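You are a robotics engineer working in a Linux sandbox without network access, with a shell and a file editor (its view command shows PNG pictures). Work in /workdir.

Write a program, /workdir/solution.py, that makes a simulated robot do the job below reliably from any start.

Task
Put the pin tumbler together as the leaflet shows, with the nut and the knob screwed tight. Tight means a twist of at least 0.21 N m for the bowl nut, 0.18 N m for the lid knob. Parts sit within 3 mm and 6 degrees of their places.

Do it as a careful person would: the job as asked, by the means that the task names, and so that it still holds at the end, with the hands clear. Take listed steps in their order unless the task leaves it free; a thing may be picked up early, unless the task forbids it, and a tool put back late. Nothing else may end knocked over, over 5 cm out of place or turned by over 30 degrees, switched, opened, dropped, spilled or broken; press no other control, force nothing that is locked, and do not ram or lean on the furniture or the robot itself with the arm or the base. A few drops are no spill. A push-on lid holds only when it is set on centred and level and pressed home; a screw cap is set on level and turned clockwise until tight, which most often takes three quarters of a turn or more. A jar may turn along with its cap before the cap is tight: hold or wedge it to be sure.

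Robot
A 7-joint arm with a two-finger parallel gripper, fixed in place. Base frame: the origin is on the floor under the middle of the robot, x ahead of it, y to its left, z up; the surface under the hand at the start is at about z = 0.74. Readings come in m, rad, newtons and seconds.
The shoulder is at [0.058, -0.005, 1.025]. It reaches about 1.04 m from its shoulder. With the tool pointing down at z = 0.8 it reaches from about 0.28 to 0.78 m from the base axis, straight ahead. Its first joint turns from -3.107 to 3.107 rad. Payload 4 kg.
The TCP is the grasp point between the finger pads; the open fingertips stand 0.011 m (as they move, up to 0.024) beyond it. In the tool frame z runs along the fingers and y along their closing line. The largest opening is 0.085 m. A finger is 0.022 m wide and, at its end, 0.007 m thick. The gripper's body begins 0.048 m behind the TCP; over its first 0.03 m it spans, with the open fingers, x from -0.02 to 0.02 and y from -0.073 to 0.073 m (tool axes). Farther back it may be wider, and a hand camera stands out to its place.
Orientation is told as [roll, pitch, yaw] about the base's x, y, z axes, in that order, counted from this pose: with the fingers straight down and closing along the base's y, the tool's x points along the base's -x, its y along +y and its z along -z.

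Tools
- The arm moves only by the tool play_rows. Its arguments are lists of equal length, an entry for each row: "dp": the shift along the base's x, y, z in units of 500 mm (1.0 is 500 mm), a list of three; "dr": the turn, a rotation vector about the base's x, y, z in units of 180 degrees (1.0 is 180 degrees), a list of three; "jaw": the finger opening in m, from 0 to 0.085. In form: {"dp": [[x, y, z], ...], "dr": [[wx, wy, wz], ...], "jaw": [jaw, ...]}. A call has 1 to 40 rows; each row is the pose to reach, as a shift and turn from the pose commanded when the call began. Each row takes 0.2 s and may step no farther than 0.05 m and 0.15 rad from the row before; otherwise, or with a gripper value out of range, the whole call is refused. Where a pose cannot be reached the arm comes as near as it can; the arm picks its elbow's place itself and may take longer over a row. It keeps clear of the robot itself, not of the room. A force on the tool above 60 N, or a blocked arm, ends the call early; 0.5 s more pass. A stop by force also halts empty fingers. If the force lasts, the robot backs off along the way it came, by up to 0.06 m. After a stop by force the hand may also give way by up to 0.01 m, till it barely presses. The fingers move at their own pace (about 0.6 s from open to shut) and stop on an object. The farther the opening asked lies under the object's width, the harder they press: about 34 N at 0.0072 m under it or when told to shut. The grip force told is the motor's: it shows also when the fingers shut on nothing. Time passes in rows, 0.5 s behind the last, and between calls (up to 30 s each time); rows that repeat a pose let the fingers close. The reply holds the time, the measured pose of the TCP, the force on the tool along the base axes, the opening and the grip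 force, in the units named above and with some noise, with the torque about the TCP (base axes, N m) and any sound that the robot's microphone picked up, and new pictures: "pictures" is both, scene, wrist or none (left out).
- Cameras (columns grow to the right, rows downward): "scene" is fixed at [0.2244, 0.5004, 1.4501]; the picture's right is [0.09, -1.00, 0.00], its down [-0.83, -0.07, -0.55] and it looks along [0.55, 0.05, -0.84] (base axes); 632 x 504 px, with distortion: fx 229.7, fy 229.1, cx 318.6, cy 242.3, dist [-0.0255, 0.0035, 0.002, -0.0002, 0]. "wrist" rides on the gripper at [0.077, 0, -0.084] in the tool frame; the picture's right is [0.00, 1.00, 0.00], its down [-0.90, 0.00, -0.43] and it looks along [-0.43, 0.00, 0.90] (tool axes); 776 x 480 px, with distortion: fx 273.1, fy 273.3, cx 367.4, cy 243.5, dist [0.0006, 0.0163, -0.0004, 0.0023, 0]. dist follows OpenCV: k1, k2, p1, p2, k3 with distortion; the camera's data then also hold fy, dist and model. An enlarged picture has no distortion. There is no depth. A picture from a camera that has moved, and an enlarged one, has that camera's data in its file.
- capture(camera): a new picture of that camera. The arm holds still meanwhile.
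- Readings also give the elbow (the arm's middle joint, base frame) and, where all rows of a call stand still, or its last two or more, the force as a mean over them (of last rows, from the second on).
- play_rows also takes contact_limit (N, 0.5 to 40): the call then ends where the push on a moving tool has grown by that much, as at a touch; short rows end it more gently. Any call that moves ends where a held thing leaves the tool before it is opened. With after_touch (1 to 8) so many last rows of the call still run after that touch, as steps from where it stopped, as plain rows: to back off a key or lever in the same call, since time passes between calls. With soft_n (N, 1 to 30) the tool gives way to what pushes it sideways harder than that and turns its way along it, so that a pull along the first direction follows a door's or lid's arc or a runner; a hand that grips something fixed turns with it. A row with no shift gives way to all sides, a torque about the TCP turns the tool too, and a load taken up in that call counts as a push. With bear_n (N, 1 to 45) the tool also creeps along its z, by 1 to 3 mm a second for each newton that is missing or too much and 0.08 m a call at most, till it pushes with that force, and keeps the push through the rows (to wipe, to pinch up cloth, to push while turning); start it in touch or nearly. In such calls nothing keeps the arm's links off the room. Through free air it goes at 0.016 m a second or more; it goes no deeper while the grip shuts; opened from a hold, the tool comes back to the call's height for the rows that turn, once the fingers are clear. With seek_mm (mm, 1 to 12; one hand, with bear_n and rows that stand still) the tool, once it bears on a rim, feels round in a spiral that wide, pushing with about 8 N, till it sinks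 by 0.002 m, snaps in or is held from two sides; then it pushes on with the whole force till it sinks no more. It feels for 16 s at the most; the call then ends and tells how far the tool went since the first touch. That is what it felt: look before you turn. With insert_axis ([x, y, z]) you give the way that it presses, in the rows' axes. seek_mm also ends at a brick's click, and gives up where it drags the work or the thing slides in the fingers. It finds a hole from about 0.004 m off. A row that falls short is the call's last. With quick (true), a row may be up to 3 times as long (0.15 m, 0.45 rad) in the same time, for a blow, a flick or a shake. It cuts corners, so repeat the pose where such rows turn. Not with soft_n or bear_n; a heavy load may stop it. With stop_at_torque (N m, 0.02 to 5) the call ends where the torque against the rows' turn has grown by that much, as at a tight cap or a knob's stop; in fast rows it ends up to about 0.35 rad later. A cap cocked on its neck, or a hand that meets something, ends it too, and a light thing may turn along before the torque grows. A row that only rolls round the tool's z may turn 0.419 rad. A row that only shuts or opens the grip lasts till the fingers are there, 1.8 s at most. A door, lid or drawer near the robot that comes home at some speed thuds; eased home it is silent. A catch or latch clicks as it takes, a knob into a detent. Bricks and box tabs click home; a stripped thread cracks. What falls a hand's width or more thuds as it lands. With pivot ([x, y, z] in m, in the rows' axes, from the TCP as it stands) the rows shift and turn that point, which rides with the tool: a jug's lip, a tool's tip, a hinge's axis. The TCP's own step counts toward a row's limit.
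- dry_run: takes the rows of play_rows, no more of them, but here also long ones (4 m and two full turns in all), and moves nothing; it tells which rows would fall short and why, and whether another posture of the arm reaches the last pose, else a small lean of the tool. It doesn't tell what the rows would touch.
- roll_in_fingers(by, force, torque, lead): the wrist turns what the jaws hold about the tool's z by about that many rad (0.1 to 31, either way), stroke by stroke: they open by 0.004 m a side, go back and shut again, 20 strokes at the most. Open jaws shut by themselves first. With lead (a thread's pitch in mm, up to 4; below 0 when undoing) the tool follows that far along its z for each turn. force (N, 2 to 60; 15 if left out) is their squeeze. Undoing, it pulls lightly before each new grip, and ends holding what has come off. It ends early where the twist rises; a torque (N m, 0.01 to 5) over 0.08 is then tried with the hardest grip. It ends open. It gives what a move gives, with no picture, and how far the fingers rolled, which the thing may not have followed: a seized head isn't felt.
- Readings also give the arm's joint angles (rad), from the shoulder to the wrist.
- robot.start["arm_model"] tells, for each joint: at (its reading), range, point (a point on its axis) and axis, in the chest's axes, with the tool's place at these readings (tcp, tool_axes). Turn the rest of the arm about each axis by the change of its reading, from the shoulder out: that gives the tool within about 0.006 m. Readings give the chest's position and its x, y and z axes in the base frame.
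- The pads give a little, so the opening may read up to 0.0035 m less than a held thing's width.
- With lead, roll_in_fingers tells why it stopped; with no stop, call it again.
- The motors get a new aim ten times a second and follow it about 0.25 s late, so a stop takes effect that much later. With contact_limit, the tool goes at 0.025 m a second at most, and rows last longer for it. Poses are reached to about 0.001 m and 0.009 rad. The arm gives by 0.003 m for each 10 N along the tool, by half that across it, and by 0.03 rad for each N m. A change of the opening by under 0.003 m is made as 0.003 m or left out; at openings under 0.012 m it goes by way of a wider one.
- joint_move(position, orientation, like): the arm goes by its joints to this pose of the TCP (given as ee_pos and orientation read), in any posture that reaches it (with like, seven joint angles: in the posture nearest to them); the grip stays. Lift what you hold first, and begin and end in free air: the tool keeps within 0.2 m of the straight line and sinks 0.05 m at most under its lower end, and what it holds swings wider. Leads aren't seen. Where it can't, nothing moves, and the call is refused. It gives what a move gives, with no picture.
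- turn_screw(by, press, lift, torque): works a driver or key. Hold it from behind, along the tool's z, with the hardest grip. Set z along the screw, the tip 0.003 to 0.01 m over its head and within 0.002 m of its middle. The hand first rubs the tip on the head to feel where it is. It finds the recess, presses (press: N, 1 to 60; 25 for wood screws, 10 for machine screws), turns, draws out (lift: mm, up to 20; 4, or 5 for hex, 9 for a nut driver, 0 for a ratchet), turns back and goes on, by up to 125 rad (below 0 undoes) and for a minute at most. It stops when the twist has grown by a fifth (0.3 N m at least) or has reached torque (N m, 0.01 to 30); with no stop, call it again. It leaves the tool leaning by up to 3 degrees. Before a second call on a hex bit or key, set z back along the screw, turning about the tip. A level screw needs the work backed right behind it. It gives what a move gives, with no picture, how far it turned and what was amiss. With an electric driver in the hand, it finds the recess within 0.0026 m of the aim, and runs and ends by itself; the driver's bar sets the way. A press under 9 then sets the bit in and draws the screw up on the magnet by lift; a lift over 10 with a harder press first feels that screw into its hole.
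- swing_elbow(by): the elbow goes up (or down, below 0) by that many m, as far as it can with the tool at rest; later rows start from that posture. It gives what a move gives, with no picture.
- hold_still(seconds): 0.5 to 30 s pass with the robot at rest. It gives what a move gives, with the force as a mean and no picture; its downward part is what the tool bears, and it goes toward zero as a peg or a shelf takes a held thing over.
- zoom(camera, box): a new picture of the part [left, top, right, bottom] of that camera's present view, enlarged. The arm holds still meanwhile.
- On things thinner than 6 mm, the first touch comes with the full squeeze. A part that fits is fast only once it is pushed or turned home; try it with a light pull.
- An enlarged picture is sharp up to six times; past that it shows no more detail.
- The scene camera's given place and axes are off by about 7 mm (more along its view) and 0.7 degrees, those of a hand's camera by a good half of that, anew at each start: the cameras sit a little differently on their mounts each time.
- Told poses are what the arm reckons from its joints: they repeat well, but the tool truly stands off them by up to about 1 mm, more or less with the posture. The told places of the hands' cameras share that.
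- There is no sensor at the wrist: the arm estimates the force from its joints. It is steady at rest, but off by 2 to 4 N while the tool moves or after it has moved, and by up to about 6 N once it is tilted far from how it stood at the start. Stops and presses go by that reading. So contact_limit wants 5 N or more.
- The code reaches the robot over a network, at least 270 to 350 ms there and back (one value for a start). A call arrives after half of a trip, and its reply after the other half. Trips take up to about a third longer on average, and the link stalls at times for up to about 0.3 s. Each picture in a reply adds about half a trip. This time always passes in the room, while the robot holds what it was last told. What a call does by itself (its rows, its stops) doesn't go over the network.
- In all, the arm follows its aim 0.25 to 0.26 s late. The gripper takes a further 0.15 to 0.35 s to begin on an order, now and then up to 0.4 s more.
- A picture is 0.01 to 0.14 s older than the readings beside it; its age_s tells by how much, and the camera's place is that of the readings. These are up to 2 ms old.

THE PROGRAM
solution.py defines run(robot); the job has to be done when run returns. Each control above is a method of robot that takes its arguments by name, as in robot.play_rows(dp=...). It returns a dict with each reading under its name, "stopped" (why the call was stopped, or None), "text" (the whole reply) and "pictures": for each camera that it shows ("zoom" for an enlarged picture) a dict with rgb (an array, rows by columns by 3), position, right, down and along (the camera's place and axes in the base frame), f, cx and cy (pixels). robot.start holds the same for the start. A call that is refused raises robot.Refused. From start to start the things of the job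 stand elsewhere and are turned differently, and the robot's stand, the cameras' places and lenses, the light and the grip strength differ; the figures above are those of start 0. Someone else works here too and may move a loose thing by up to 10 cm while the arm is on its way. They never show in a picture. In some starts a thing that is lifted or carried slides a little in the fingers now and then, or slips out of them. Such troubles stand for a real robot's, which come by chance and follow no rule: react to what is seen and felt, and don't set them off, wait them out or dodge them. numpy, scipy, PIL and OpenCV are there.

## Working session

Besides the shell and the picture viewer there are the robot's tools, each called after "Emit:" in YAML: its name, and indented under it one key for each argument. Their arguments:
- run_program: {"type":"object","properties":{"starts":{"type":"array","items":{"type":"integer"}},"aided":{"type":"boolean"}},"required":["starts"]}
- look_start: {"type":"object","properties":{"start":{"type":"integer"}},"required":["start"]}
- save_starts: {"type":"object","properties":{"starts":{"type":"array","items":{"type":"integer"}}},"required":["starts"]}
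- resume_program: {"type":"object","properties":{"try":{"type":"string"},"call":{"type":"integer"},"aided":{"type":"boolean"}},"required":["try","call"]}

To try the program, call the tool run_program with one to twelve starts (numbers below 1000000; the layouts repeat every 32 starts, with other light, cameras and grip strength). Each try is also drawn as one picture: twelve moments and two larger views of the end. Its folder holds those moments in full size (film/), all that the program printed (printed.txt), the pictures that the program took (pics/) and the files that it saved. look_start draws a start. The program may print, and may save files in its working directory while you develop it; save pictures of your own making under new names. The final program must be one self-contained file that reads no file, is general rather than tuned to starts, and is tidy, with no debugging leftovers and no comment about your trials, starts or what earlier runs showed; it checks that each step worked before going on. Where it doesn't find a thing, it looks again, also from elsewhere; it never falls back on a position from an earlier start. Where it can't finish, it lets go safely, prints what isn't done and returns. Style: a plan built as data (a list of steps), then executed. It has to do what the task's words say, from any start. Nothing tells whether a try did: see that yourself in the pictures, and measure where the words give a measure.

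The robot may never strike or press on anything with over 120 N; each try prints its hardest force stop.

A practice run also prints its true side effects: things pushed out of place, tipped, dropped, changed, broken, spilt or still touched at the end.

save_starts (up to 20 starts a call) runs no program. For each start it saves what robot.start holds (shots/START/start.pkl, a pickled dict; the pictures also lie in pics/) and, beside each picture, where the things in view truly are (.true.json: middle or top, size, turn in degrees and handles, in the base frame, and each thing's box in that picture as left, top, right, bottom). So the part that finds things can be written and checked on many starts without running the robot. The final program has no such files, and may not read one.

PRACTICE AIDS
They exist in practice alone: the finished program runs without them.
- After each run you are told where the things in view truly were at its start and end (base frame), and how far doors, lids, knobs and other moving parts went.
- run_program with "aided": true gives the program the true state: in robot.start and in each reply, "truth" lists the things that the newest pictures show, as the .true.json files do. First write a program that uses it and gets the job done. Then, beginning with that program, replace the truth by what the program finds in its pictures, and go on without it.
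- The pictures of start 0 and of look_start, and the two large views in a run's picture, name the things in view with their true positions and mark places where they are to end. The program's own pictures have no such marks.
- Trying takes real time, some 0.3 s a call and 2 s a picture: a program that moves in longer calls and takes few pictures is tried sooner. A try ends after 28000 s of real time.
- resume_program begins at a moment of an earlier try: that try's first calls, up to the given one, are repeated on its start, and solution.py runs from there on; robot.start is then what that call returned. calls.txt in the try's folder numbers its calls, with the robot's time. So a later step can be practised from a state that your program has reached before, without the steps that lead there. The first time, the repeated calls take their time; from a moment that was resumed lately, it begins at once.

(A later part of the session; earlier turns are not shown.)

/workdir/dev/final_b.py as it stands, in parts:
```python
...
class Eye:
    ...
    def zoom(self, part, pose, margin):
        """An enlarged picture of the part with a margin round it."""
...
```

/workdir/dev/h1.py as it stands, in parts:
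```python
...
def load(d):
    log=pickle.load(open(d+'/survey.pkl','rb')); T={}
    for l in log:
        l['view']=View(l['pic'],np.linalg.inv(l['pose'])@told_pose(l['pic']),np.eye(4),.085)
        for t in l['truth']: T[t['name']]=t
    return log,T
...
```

View /tmp/ends39.png

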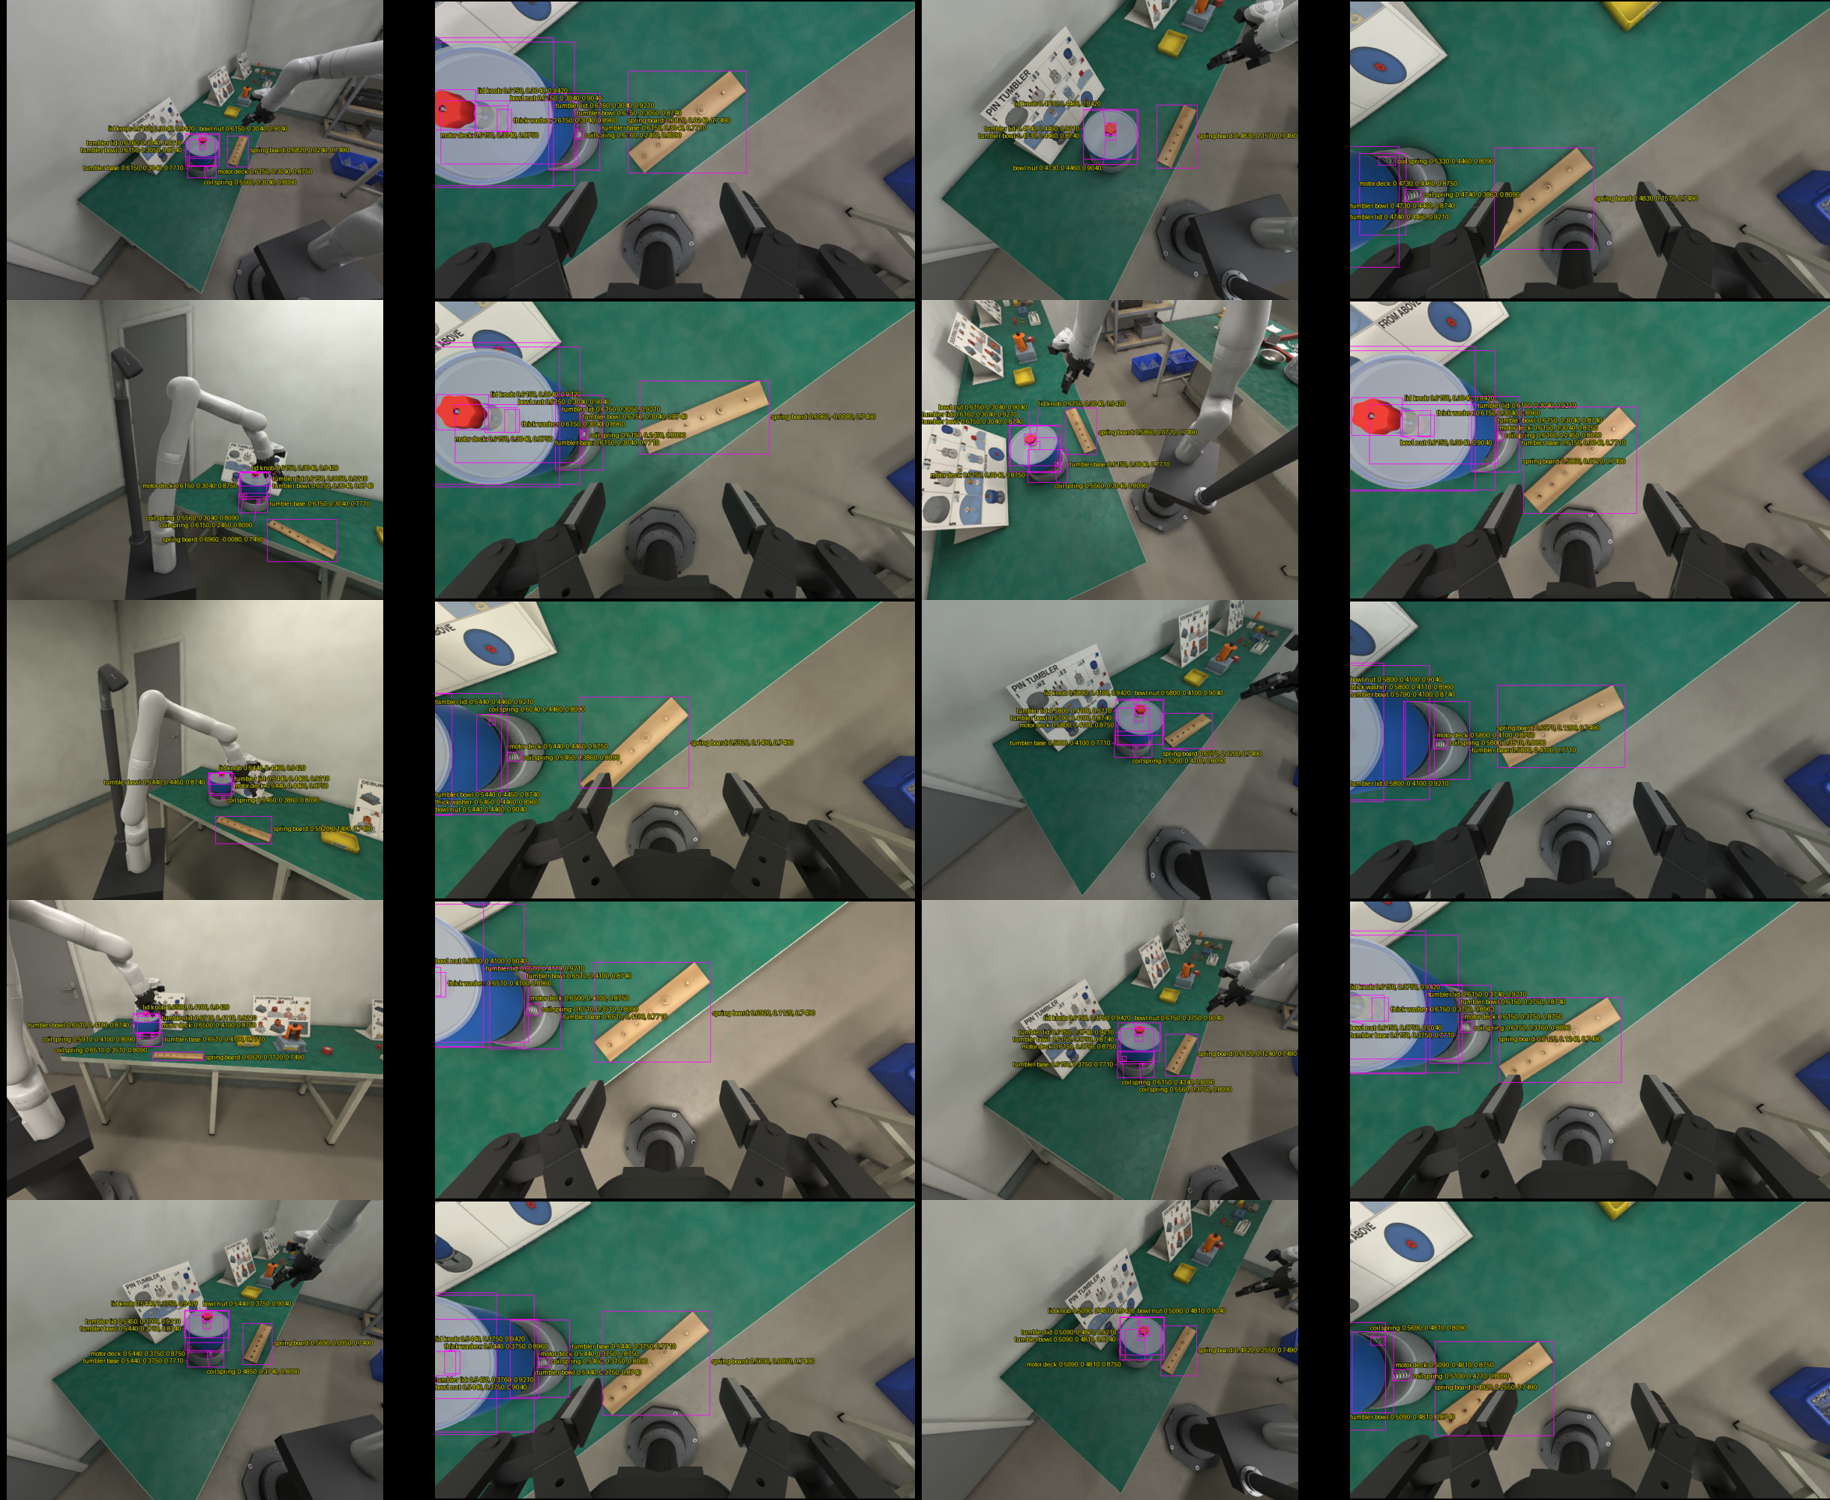

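```bash
cd /workdir && cat > dev/past_unaided.py <<'E'
import json,glob,numpy as np,re
# start: (nut xy, nut yaw, nut end yaw, knob xy, knob yaw, knob end yaw, base xy)
T={22:((.759,-.047),-43,-2,(.668,-.07),153,126,(.615,.304)),
23:((.56,.086),-43,26,(.747,.125),-171,175,(.473,.446)),
24:((.75,-.098),-59,1,(.904,-.007),-178,160,(.615,.304)),
25:((.667,.004),-40,-1,(.816,-.04),-101,-120,(.615,.304)),
26:((.673,.083),-39,13,(.834,.066),51,38,(.544,.446)),
27:((.718,.035),-55,9,(.972,.153),-108,-148,(.58,.41)),
28:((.768,.04),-44,8,(.716,.216),-64,-87,(.65,.41)),
29:((.68,.044),-50,6,(.903,.078),80,64,(.615,.375)),
30:((.648,.026),-41,11,(.731,-.043),26,17,(.544,.375)),
31:((.566,.181),-45,21,(.751,.209),-168,178,(.509,.481))}
for s,(nxy,ny,ne,kxy,ky,ke,b) in T.items():
    d=f'runs/039_start{s}'
    calls=[l.split() for l in open(d+'/calls.txt')]
    rolls=[int(c[0]) for c in calls if 'roll_in_fingers' in c]
    gap=int(np.argmax(np.diff(rolls)))
    pics={}
    for f in glob.glob(d+'/pics/*zoom.json'):
        pics[int(f.split('/')[-1][:3])]=json.load(open(f))
    out=[]
    for first,xy,y0,ye in((rolls[0],nxy,ny,ne),(rolls[gap+1],kxy,ky,ke)):
        ks=sorted(k for k in pics if k<=first+1)
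        def tcp(k):
            p=pics[k]; r,dn,al=map(np.array,(p['right'],p['down'],p['along']))
            x=-.9*dn-.43*al; z=-.43*dn+.9*al
            return np.array(p['position'])-.077*x+.084*z
        yaw=lambda k:np.degrees(np.arctan2(pics[k]['right'][1],pics[k]['right'][0]))
        pick=[k for k in ks if np.hypot(*(tcp(k)[:2]-b))>.08][-1]
        seat=ks[-2]
        y=y0+yaw(seat)-yaw(pick)
        out.append('%5.1f (pick %d at %.0f mm from start, seat %d)'%((y-ye+180)%360-180,pick,1e3*np.hypot(*(tcp(pick)[:2]-xy)),seat))
    print(s,'nut',out[0],'| knob',out[1],'| rolls',gap+1,len(rolls)-gap-1)
E
python dev/past_unaided.py; ls runs/039_start22/pics | tail -4
```

```text
22 nut  18.6 (pick 179 at 64 mm from start, seat 182) | knob  49.0 (pick 254 at 256 mm from start, seat 250) | rolls 6 3
23 nut   2.4 (pick 210 at 1 mm from start, seat 206) | knob  39.9 (pick 272 at 190 mm from start, seat 268) | rolls 4 3
24 nut  10.6 (pick 169 at 65 mm from start, seat 176) | knob  41.6 (pick 239 at 229 mm from start, seat 234) | rolls 4 3
25 nut -39.0 (pick 178 at 66 mm from start, seat 178) | knob  76.5 (pick 198 at 157 mm from start, seat 232) | rolls 4 3
26 nut  15.3 (pick 171 at 64 mm from start, seat 178) | knob  35.0 (pick 245 at 210 mm from start, seat 241) | rolls 5 3
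27 nut -64.0 (pick 202 at 65 mm from start, seat 199) | knob 118.0 (pick 222 at 281 mm from start, seat 255) | rolls 4 3
28 nut -52.0 (pick 181 at 67 mm from start, seat 177) | knob  84.7 (pick 201 at 183 mm from start, seat 234) | rolls 4 3
29 nut  10.9 (pick 175 at 64 mm from start, seat 178) | knob  15.7 (pick 241 at 188 mm from start, seat 238) | rolls 4 3
30 nut  13.2 (pick 175 at 63 mm from start, seat 179) | knob  29.4 (pick 242 at 272 mm from start, seat 237) | rolls 4 3
31 nut -66.0 (pick 198 at 65 mm from start, seat 195) | knob  83.3 (pick 218 at 187 mm from start, seat 268) | rolls 7 3
305_zoom.json
305_zoom.png
310_zoom.json
310_zoom.png
```

```bash
cd /workdir && python - <<'E'
s=open('dev/past_unaided.py').read()
old=s[s.index("    pics={}"):s.index("    out=[]")]
new='''    files=sorted(glob.glob(d+'/pics/*zoom.json'))
    zooms=[int(c[0]) for c in calls if 'zoom' in c]
    assert len(files)==len(zooms),(len(files),len(zooms))
    pics={k:json.load(open(f)) for k,f in zip(zooms,files)}
'''
open('dev/past_unaided.py','w').write(s.replace(old,new).replace('k<=first+1','k<first'))
E
python dev/past_unaided.py
```

```text
22 nut  13.4 (pick 166 at 0 mm from start, seat 174) | knob  51.9 (pick 238 at 1 mm from start, seat 246) | rolls 6 3
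23 nut   5.4 (pick 193 at 1 mm from start, seat 201) | knob  63.0 (pick 254 at 0 mm from start, seat 264) | rolls 4 3
24 nut  10.1 (pick 161 at 0 mm from start, seat 172) | knob  54.1 (pick 222 at 5 mm from start, seat 232) | rolls 4 3
25 nut  12.3 (pick 165 at 1 mm from start, seat 173) | knob  58.8 (pick 223 at 3 mm from start, seat 231) | rolls 4 3
26 nut   9.7 (pick 160 at 1 mm from start, seat 171) | knob  47.8 (pick 230 at 3 mm from start, seat 238) | rolls 5 3
27 nut  13.7 (pick 186 at 1 mm from start, seat 194) | knob  50.7 (pick 244 at 11 mm from start, seat 252) | rolls 4 3
28 nut  10.1 (pick 166 at 1 mm from start, seat 174) | knob  35.5 (pick 224 at 2 mm from start, seat 232) | rolls 4 3
29 nut  10.6 (pick 163 at 1 mm from start, seat 171) | knob  47.7 (pick 224 at 4 mm from start, seat 232) | rolls 4 3
30 nut  13.6 (pick 162 at 1 mm from start, seat 173) | knob  53.6 (pick 223 at 2 mm from start, seat 233) | rolls 4 3
31 nut   8.4 (pick 183 at 0 mm from start, seat 191) | knob  41.6 (pick 257 at 2 mm from start, seat 265) | rolls 7 3
```

```bash
cd /workdir && python - <<'E'
import glob,json,numpy as np
from PIL import Image,ImageDraw
def load(s):
    d=f'runs/039_start{s}'
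    calls=[l.split() for l in open(d+'/calls.txt')]
    files=sorted(glob.glob(d+'/pics/*zoom.json'))
    z=[(int(c[0]),float(c[1])) for c in calls if 'zoom' in c]
    return [(k,t,f) for (k,t),f in zip(z,files)]
def sheet(items,name,cols=6,w=300,h=240):
    W=Image.new('RGB',(cols*w,((len(items)+cols-1)//cols)*h))
    for i,(lab,f) in enumerate(items):
        im=Image.open(f.replace('.json','.png')).convert('RGB'); im.thumbnail((w,h))
        ImageDraw.Draw(im).text((3,3),lab,fill=(255,255,0))
        W.paste(im,((i%cols)*w,(i//cols)*h))
    W.save(name)
L=load(23)
sheet([(f'23 #{k} {t:.0f}s',f) for k,t,f in L if 135<k<206],'/tmp/s23.png',cols=7,w=260,h=210)
L=load(31)
sheet([(f'31 #{k} {t:.0f}s',f) for k,t,f in L if 130<k<172],'/tmp/s31.png',cols=6)
E
```

```text
(no output)
```

View /tmp/s23.png

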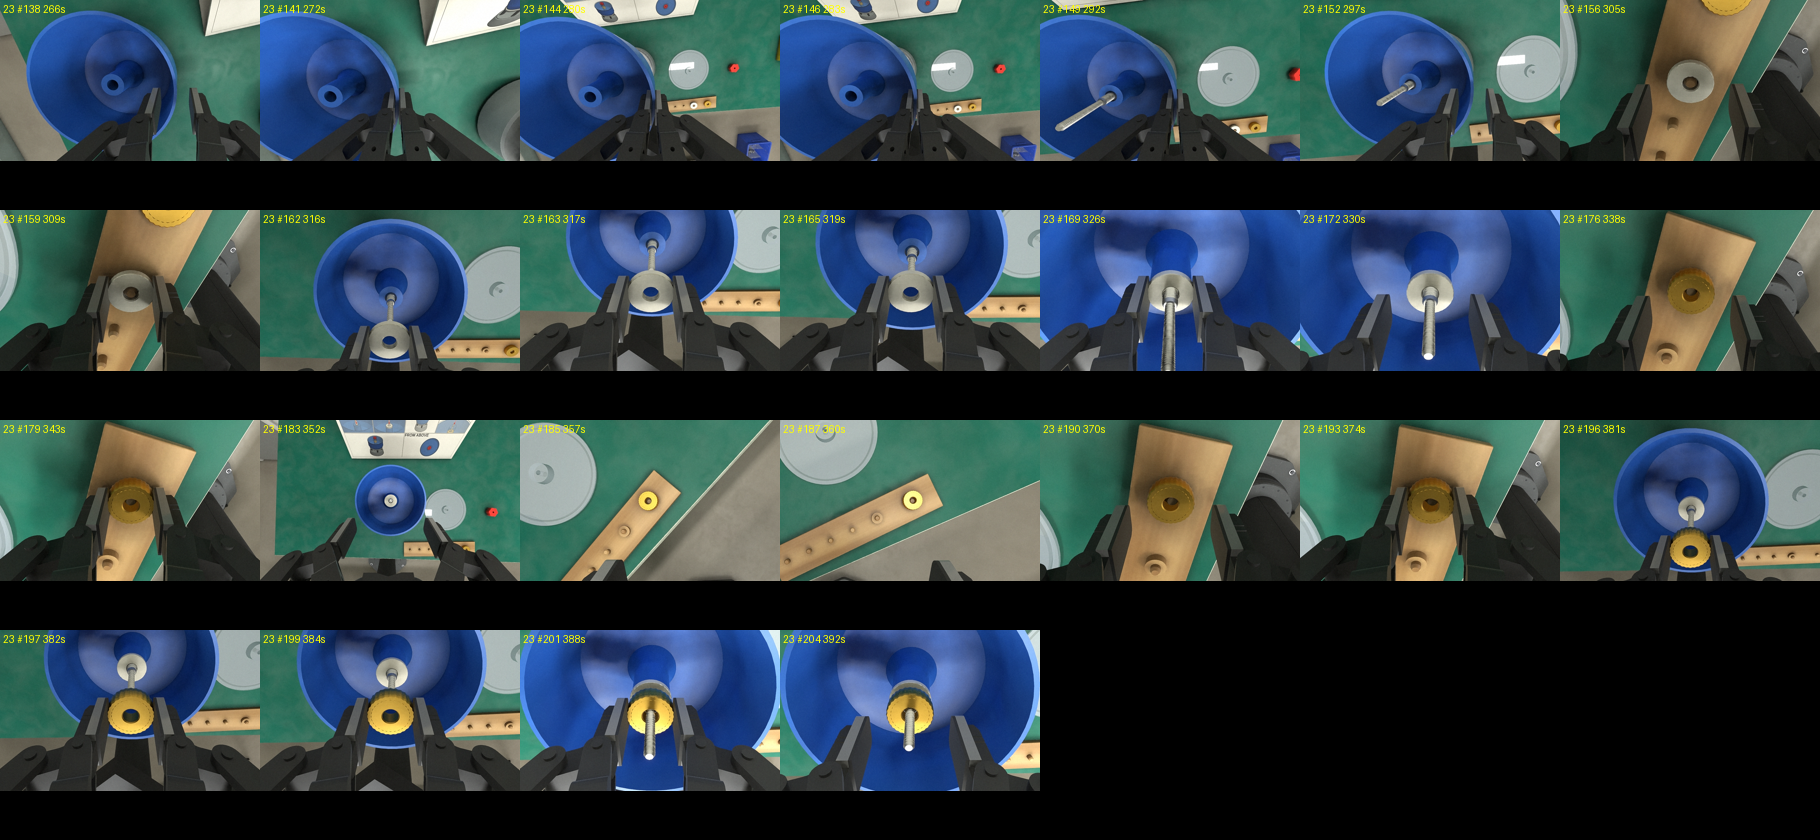

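View /tmp/s31.png

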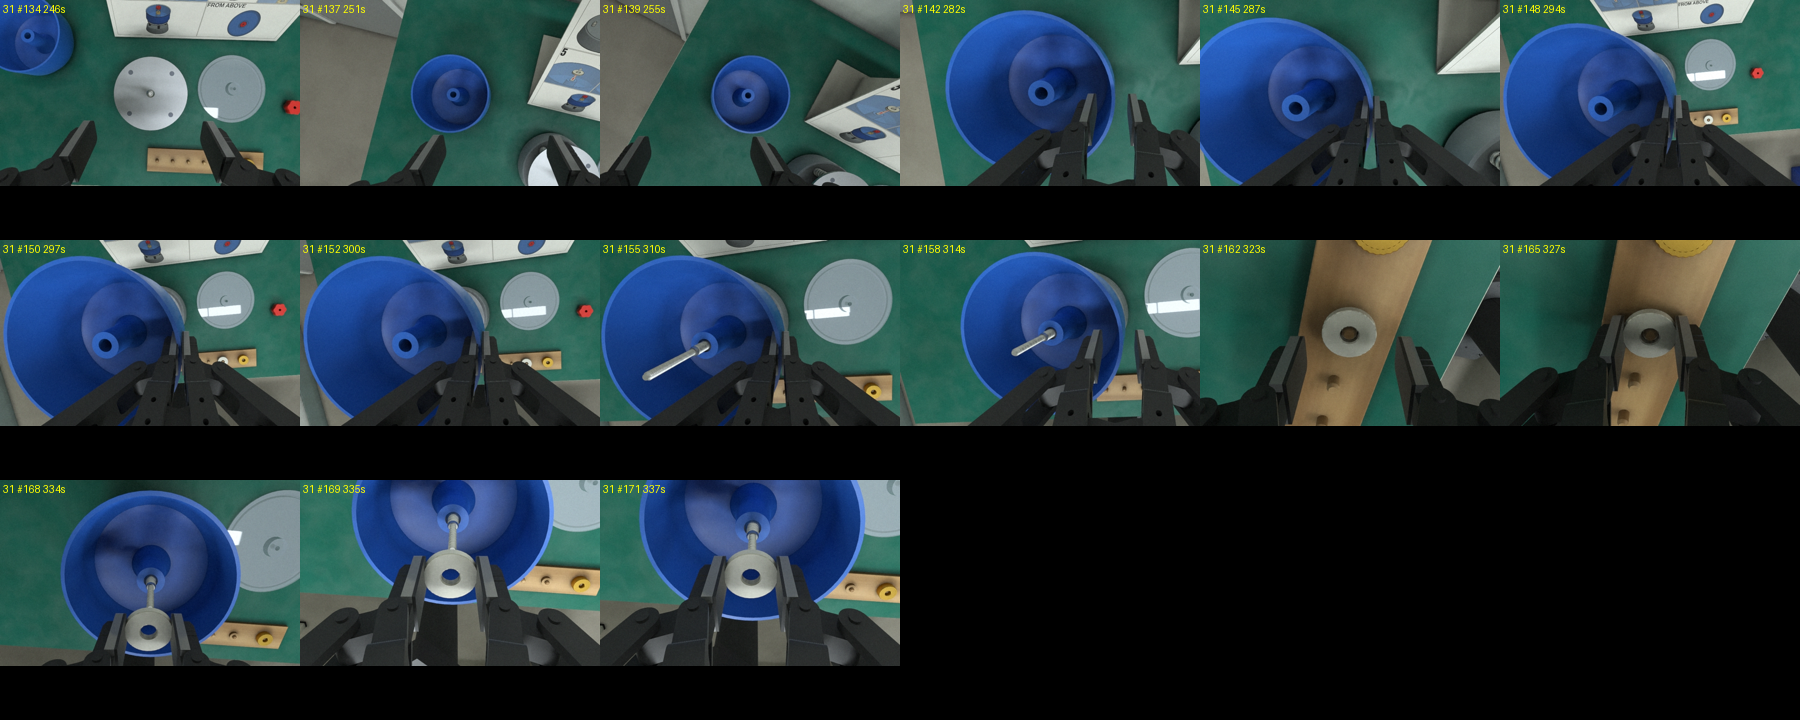

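```bash
cd /workdir && python - <<'E'
import glob,json,numpy as np
from PIL import Image,ImageDraw
def load(s):
    d=f'runs/039_start{s}'
    calls=[l.split() for l in open(d+'/calls.txt')]
    files=sorted(glob.glob(d+'/pics/*zoom.json'))
    z=[(int(c[0]),float(c[1])) for c in calls if 'zoom' in c]
    return [(k,t,f) for (k,t),f in zip(z,files)]
def sheet(items,name,cols=6,w=300,h=200):
    W=Image.new('RGB',(cols*w,((len(items)+cols-1)//cols)*h))
    for i,(lab,f) in enumerate(items):
        im=Image.open(f.replace('.json','.png')).convert('RGB'); im.thumbnail((w,h))
        ImageDraw.Draw(im).text((3,3),lab,fill=(255,255,0))
        W.paste(im,((i%cols)*w,(i//cols)*h))
    W.save(name)
it=[(f'23 #{k} {t:.0f}s',f) for k,t,f in load(23) if 115<k<139][-6:]+[(f'31 #{k} {t:.0f}s',f) for k,t,f in load(31) if 110<k<135][-6:]
sheet(it,'/tmp/ev.png',cols=4,w=450,h=290)
B={22:(.615,.304),23:(.473,.446),24:(.615,.304),25:(.615,.304),26:(.544,.446),27:(.58,.41),28:(.65,.41),29:(.615,.375),30:(.544,.375),31:(.509,.481)}
D={22:(.339,.437),23:(.254,.488),24:(.374,.355),25:(.338,.376),26:(.292,.492),27:(.302,.493),28:(.383,.442),29:(.366,.432),30:(.245,.434),31:(.205,.581)}
it=[]
for s in B:
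    L=load(s)
    def tcp(f):
        p=json.load(open(f)); dn,al=np.array(p['down']),np.array(p['along'])
        return np.array(p['position'])-.077*(-.9*dn-.43*al)+.084*(-.43*dn+.9*al)
    i=[n for n,(k,t,f) in enumerate(L) if k>60 and np.hypot(*(tcp(f)[:2]-D[s]))<.03][0]
    it+=[(f'{s} #{L[j][0]}',L[j][2]) for j in (i-4,i-1)]
sheet(it,'/tmp/spr.png',cols=4,w=450,h=290)
E
grep -n -E "^(12[0-9]|13[0-8]) " runs/039_start23/calls.txt | cut -c1-140; grep -E "^(17[6-9]|18[0-3]|20[4-9]|2[12][0-9]) " runs/039_start23/calls.txt | cut -c1-140;  grep -E "^(11[8-9]|12[0-9]|13[0-4]) " runs/039_start31/calls.txt | cut -c1-140
```

```text
120:120 210.7 s play_rows
121:121 211.1 s zoom
122:122 212.9 s play_rows
123:123 216.7 s play_rows
124:124 218.9 s play_rows
125:125 219.2 s zoom
126:126 222.3 s play_rows
127:127 224.0 s play_rows
128:128 224.3 s zoom
129:129 227.9 s play_rows
130:130 232.1 s play_rows
131:131 232.5 s zoom
132:132 235.4 s play_rows
133:133 235.8 s zoom
134:134 238.8 s play_rows
135:135 239.1 s zoom
136:136 264.7 s play_rows
137:137 266.1 s play_rows
138:138 266.5 s zoom
176 338.2 s zoom
177 340.5 s play_rows
178 342.3 s play_rows
179 342.6 s zoom
180 344.6 s play_rows
181 347.6 s play_rows
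182 351.4 s play_rows
183 351.7 s zoom
204 392.2 s zoom
205 394.1 s play_rows
206 395.6 s play_rows
207 398.0 s play_rows
208 399.9 s play_rows
209 400.9 s play_rows
210 465.1 s roll_in_fingers
211 466.4 s play_rows
212 469.8 s play_rows
213 470.1 s zoom
214 473.1 s play_rows
215 537.7 s roll_in_fingers
216 539.0 s play_rows
217 542.3 s play_rows
218 542.6 s zoom
219 545.6 s play_rows
220 588.6 s roll_in_fingers
221 589.8 s play_rows
222 590.9 s play_rows
223 591.2 s zoom
224 593.5 s play_rows
225 606.2 s roll_in_fingers
226 607.5 s play_rows
227 608.8 s play_rows
228 609.1 s zoom
229 611.3 s play_rows
118 213.2 s play_rows
119 213.6 s zoom
120 216.6 s play_rows
121 218.3 s play_rows
122 218.7 s zoom
123 221.7 s play_rows
124 225.4 s play_rows
125 225.7 s zoom
126 227.7 s play_rows
127 231.3 s play_rows
128 233.5 s play_rows
129 237.2 s play_rows
130 239.0 s play_rows
131 240.8 s play_rows
132 243.2 s play_rows
133 246.1 s play_rows
134 246.5 s zoom
```

View /tmp/ev.png

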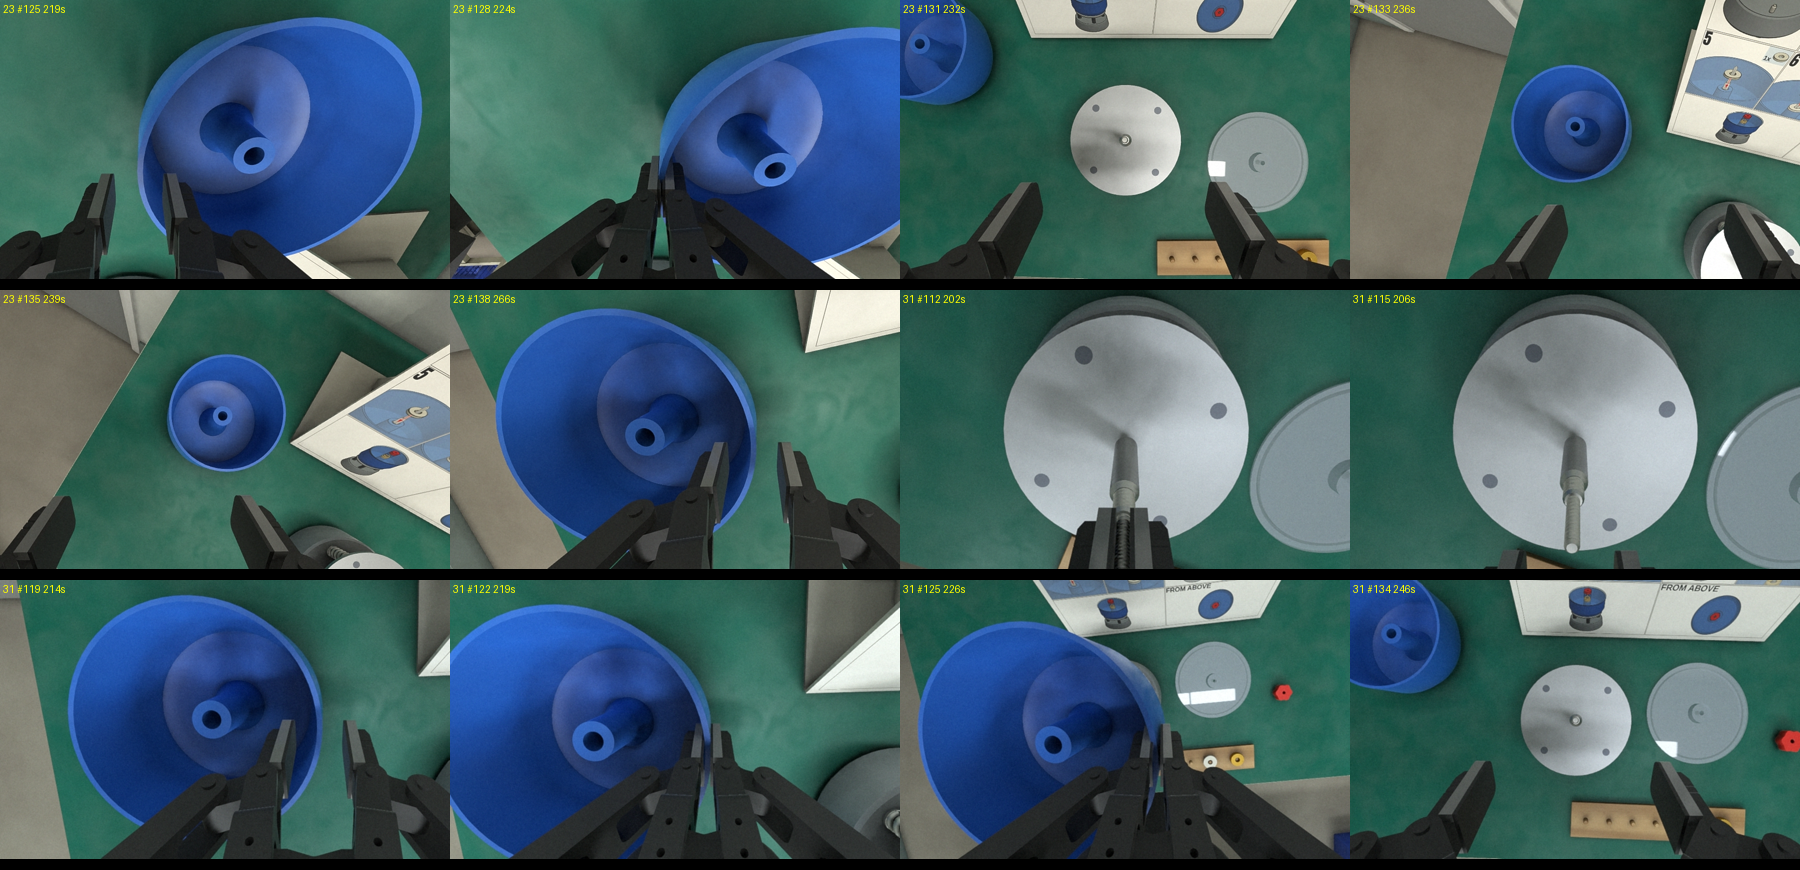

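View /tmp/spr.png

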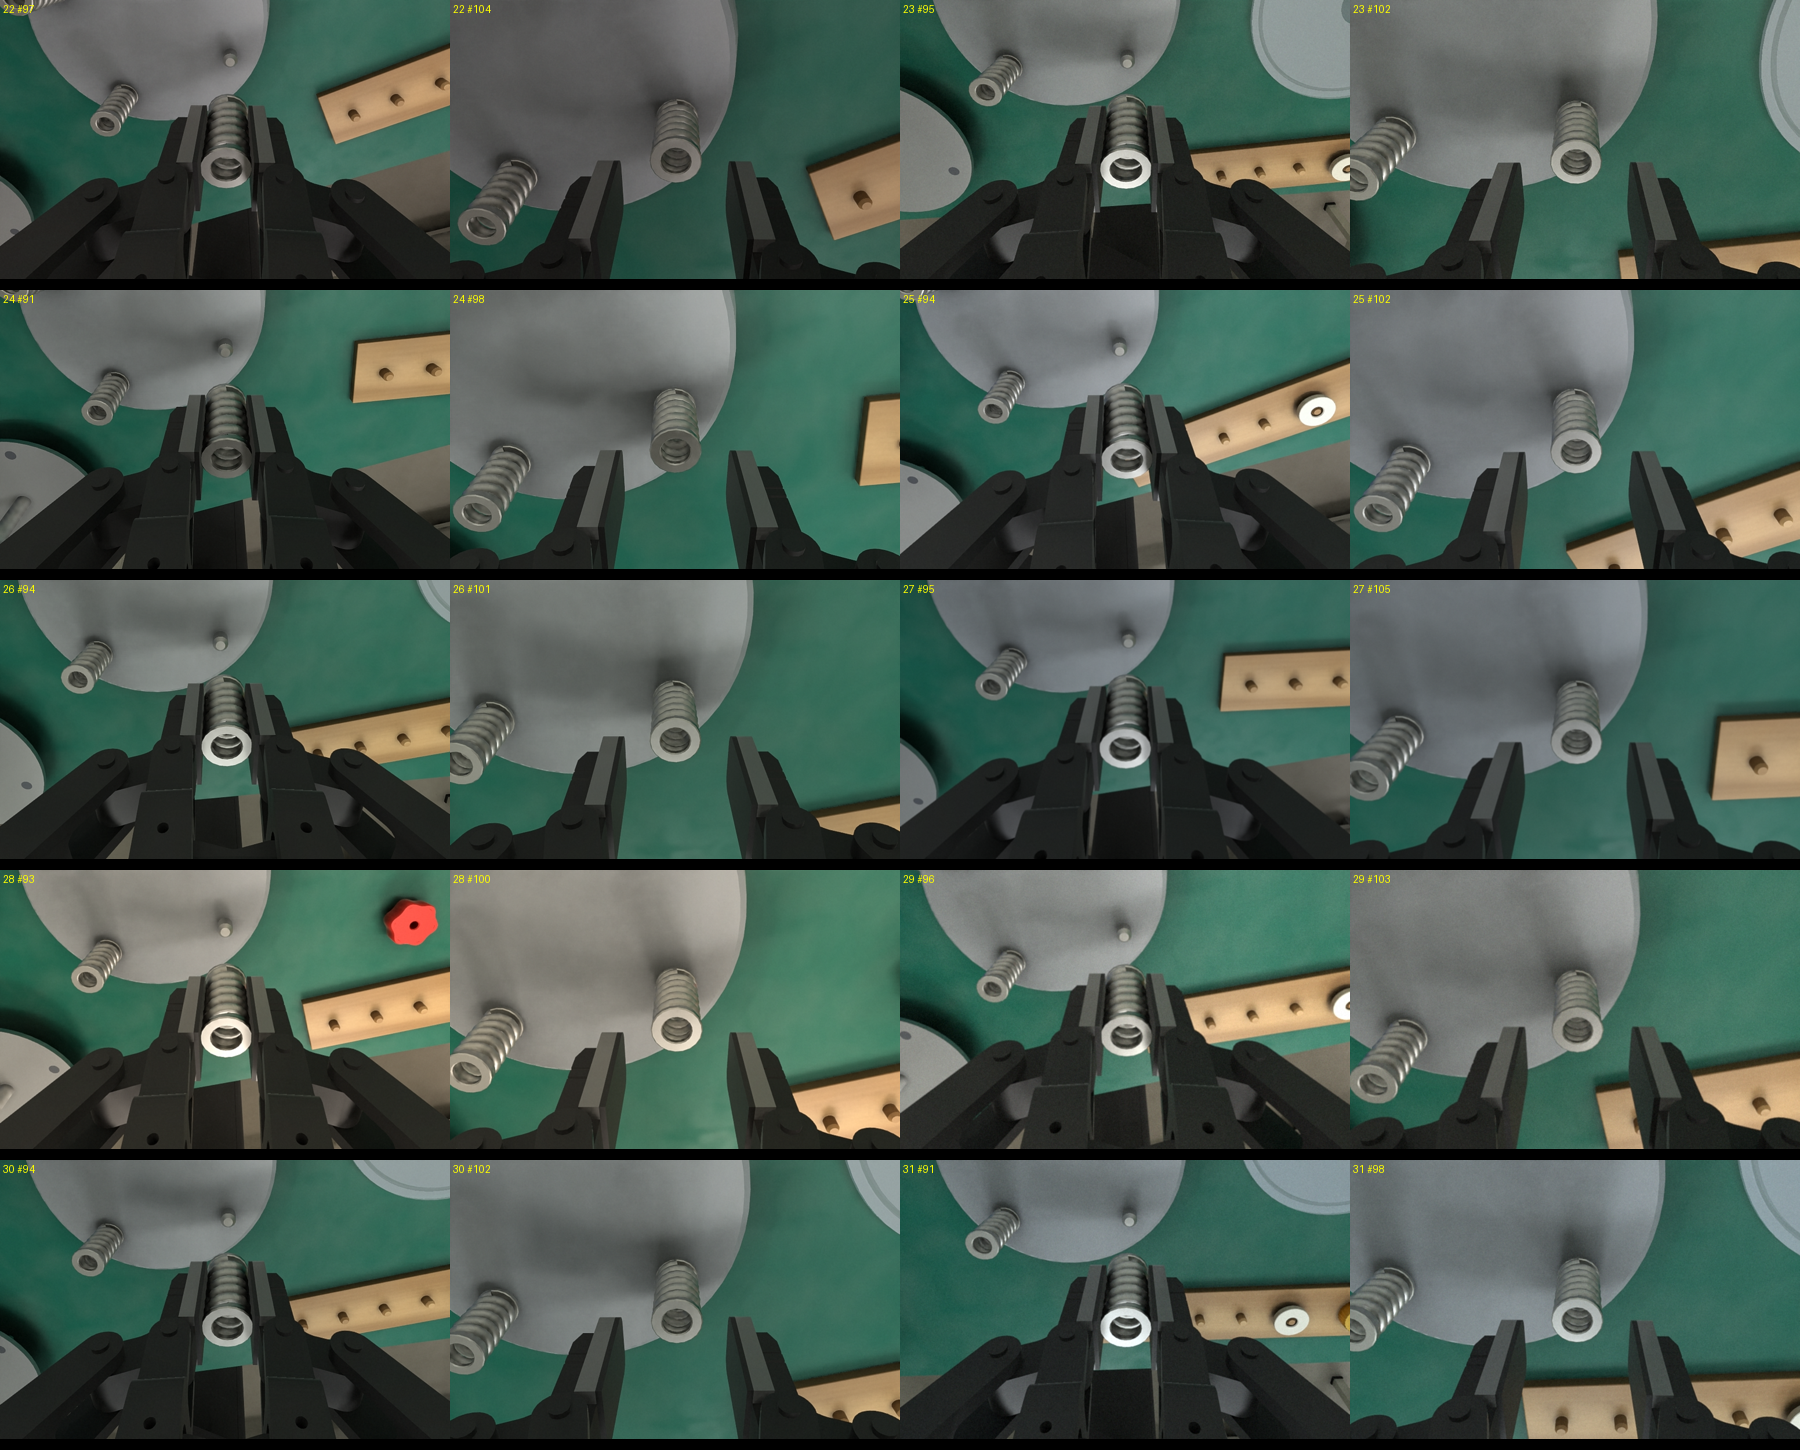

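```bash
cd /workdir && python - <<'E'
import glob,json,numpy as np
from PIL import Image,ImageDraw
def load(s):
    d=f'runs/039_start{s}'
    calls=[l.split() for l in open(d+'/calls.txt')]
    files=sorted(glob.glob(d+'/pics/*zoom.json'))
    z=[(int(c[0]),float(c[1])) for c in calls if 'zoom' in c]
    return [(k,t,f) for (k,t),f in zip(z,files)]
def sheet(items,name,cols=6,w=300,h=200):
    W=Image.new('RGB',(cols*w,((len(items)+cols-1)//cols)*h))
    for i,(lab,f) in enumerate(items):
        im=Image.open(f.replace('.json','.png')).convert('RGB'); im.thumbnail((w,h))
        ImageDraw.Draw(im).text((3,3),lab,fill=(255,255,0))
        W.paste(im,((i%cols)*w,(i//cols)*h))
    W.save(name)
D={22:(.339,.437),23:(.254,.488),24:(.374,.355),25:(.338,.376),26:(.292,.492),27:(.302,.493),28:(.383,.442),29:(.366,.432),30:(.245,.434),31:(.205,.581)}
it=[]
for s in D:
    L=load(s)
    def tcp(f):
        p=json.load(open(f)); dn,al=np.array(p['down']),np.array(p['along'])
        return np.array(p['position'])-.077*(-.9*dn-.43*al)+.084*(-.43*dn+.9*al)
    i=[n for n,(k,t,f) in enumerate(L) if k>60 and np.hypot(*(tcp(f)[:2]-D[s]))<.03][0]
    it+=[(f'{s} #{L[j][0]}',L[j][2]) for j in (i-5,)]
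sheet(it,'/tmp/spr2.png',cols=4,w=450,h=290)
E
rm -rf __pycache__ log.txt; md5sum solution.py runs/039_start22/solution.py dev/final_b.py
```

```text
78ebd5012671a507a2c50fed093dc98d  solution.py
78ebd5012671a507a2c50fed093dc98d  runs/039_start22/solution.py
78ebd5012671a507a2c50fed093dc98d  dev/final_b.py
```

View /tmp/spr2.png

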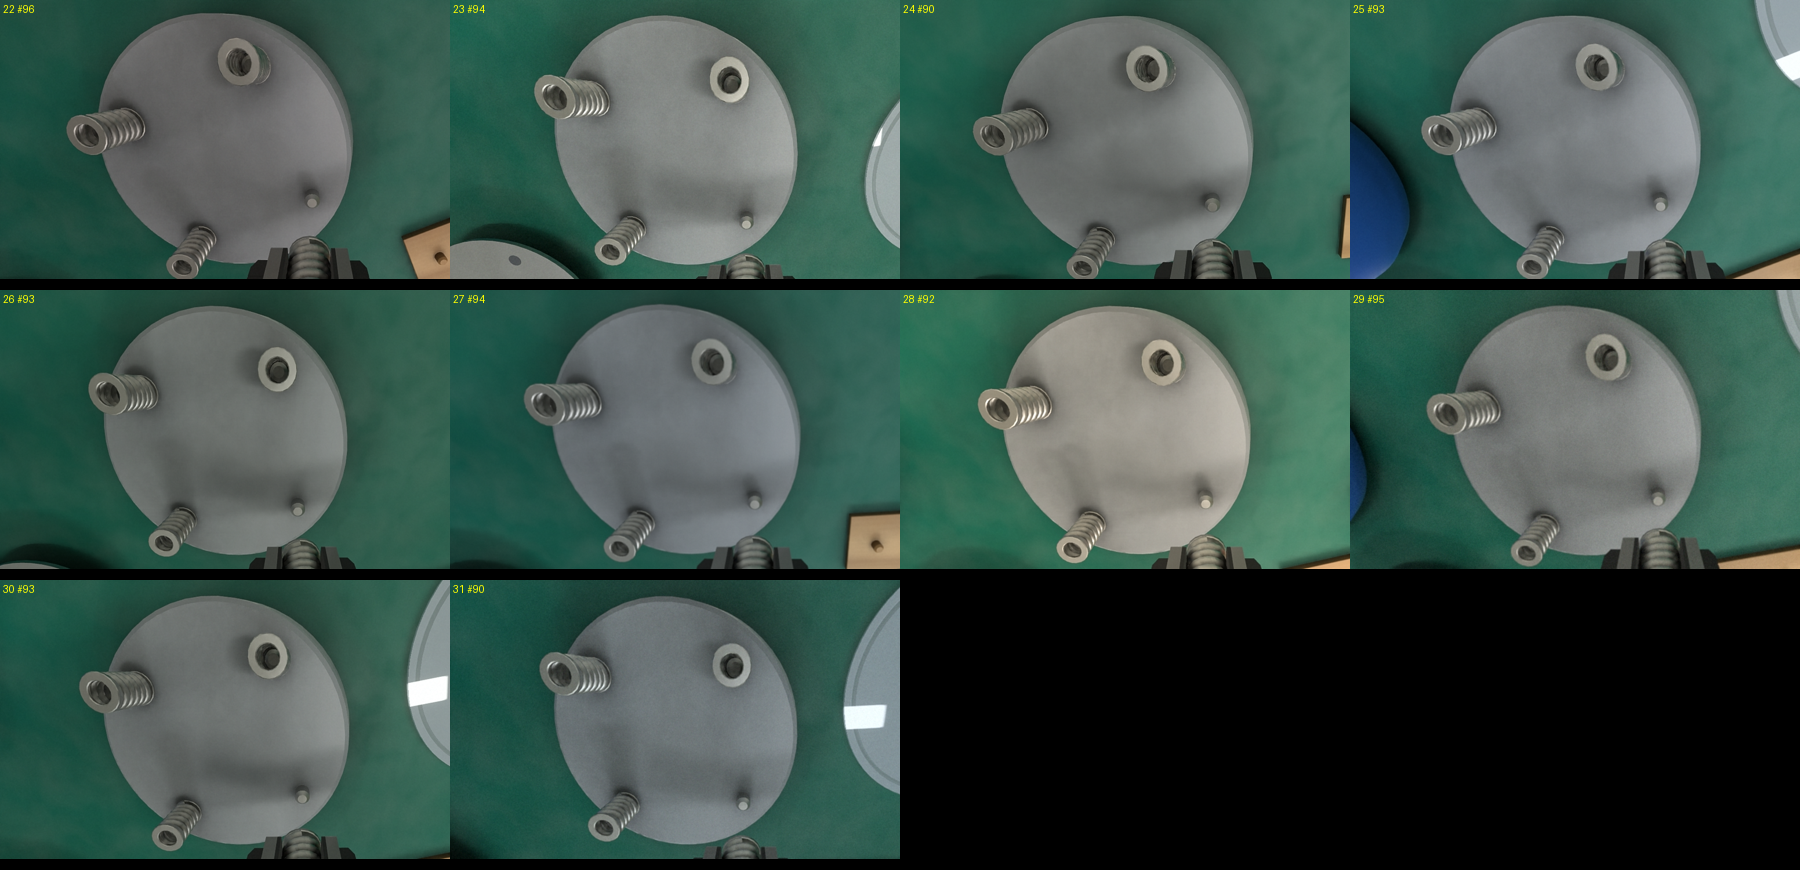

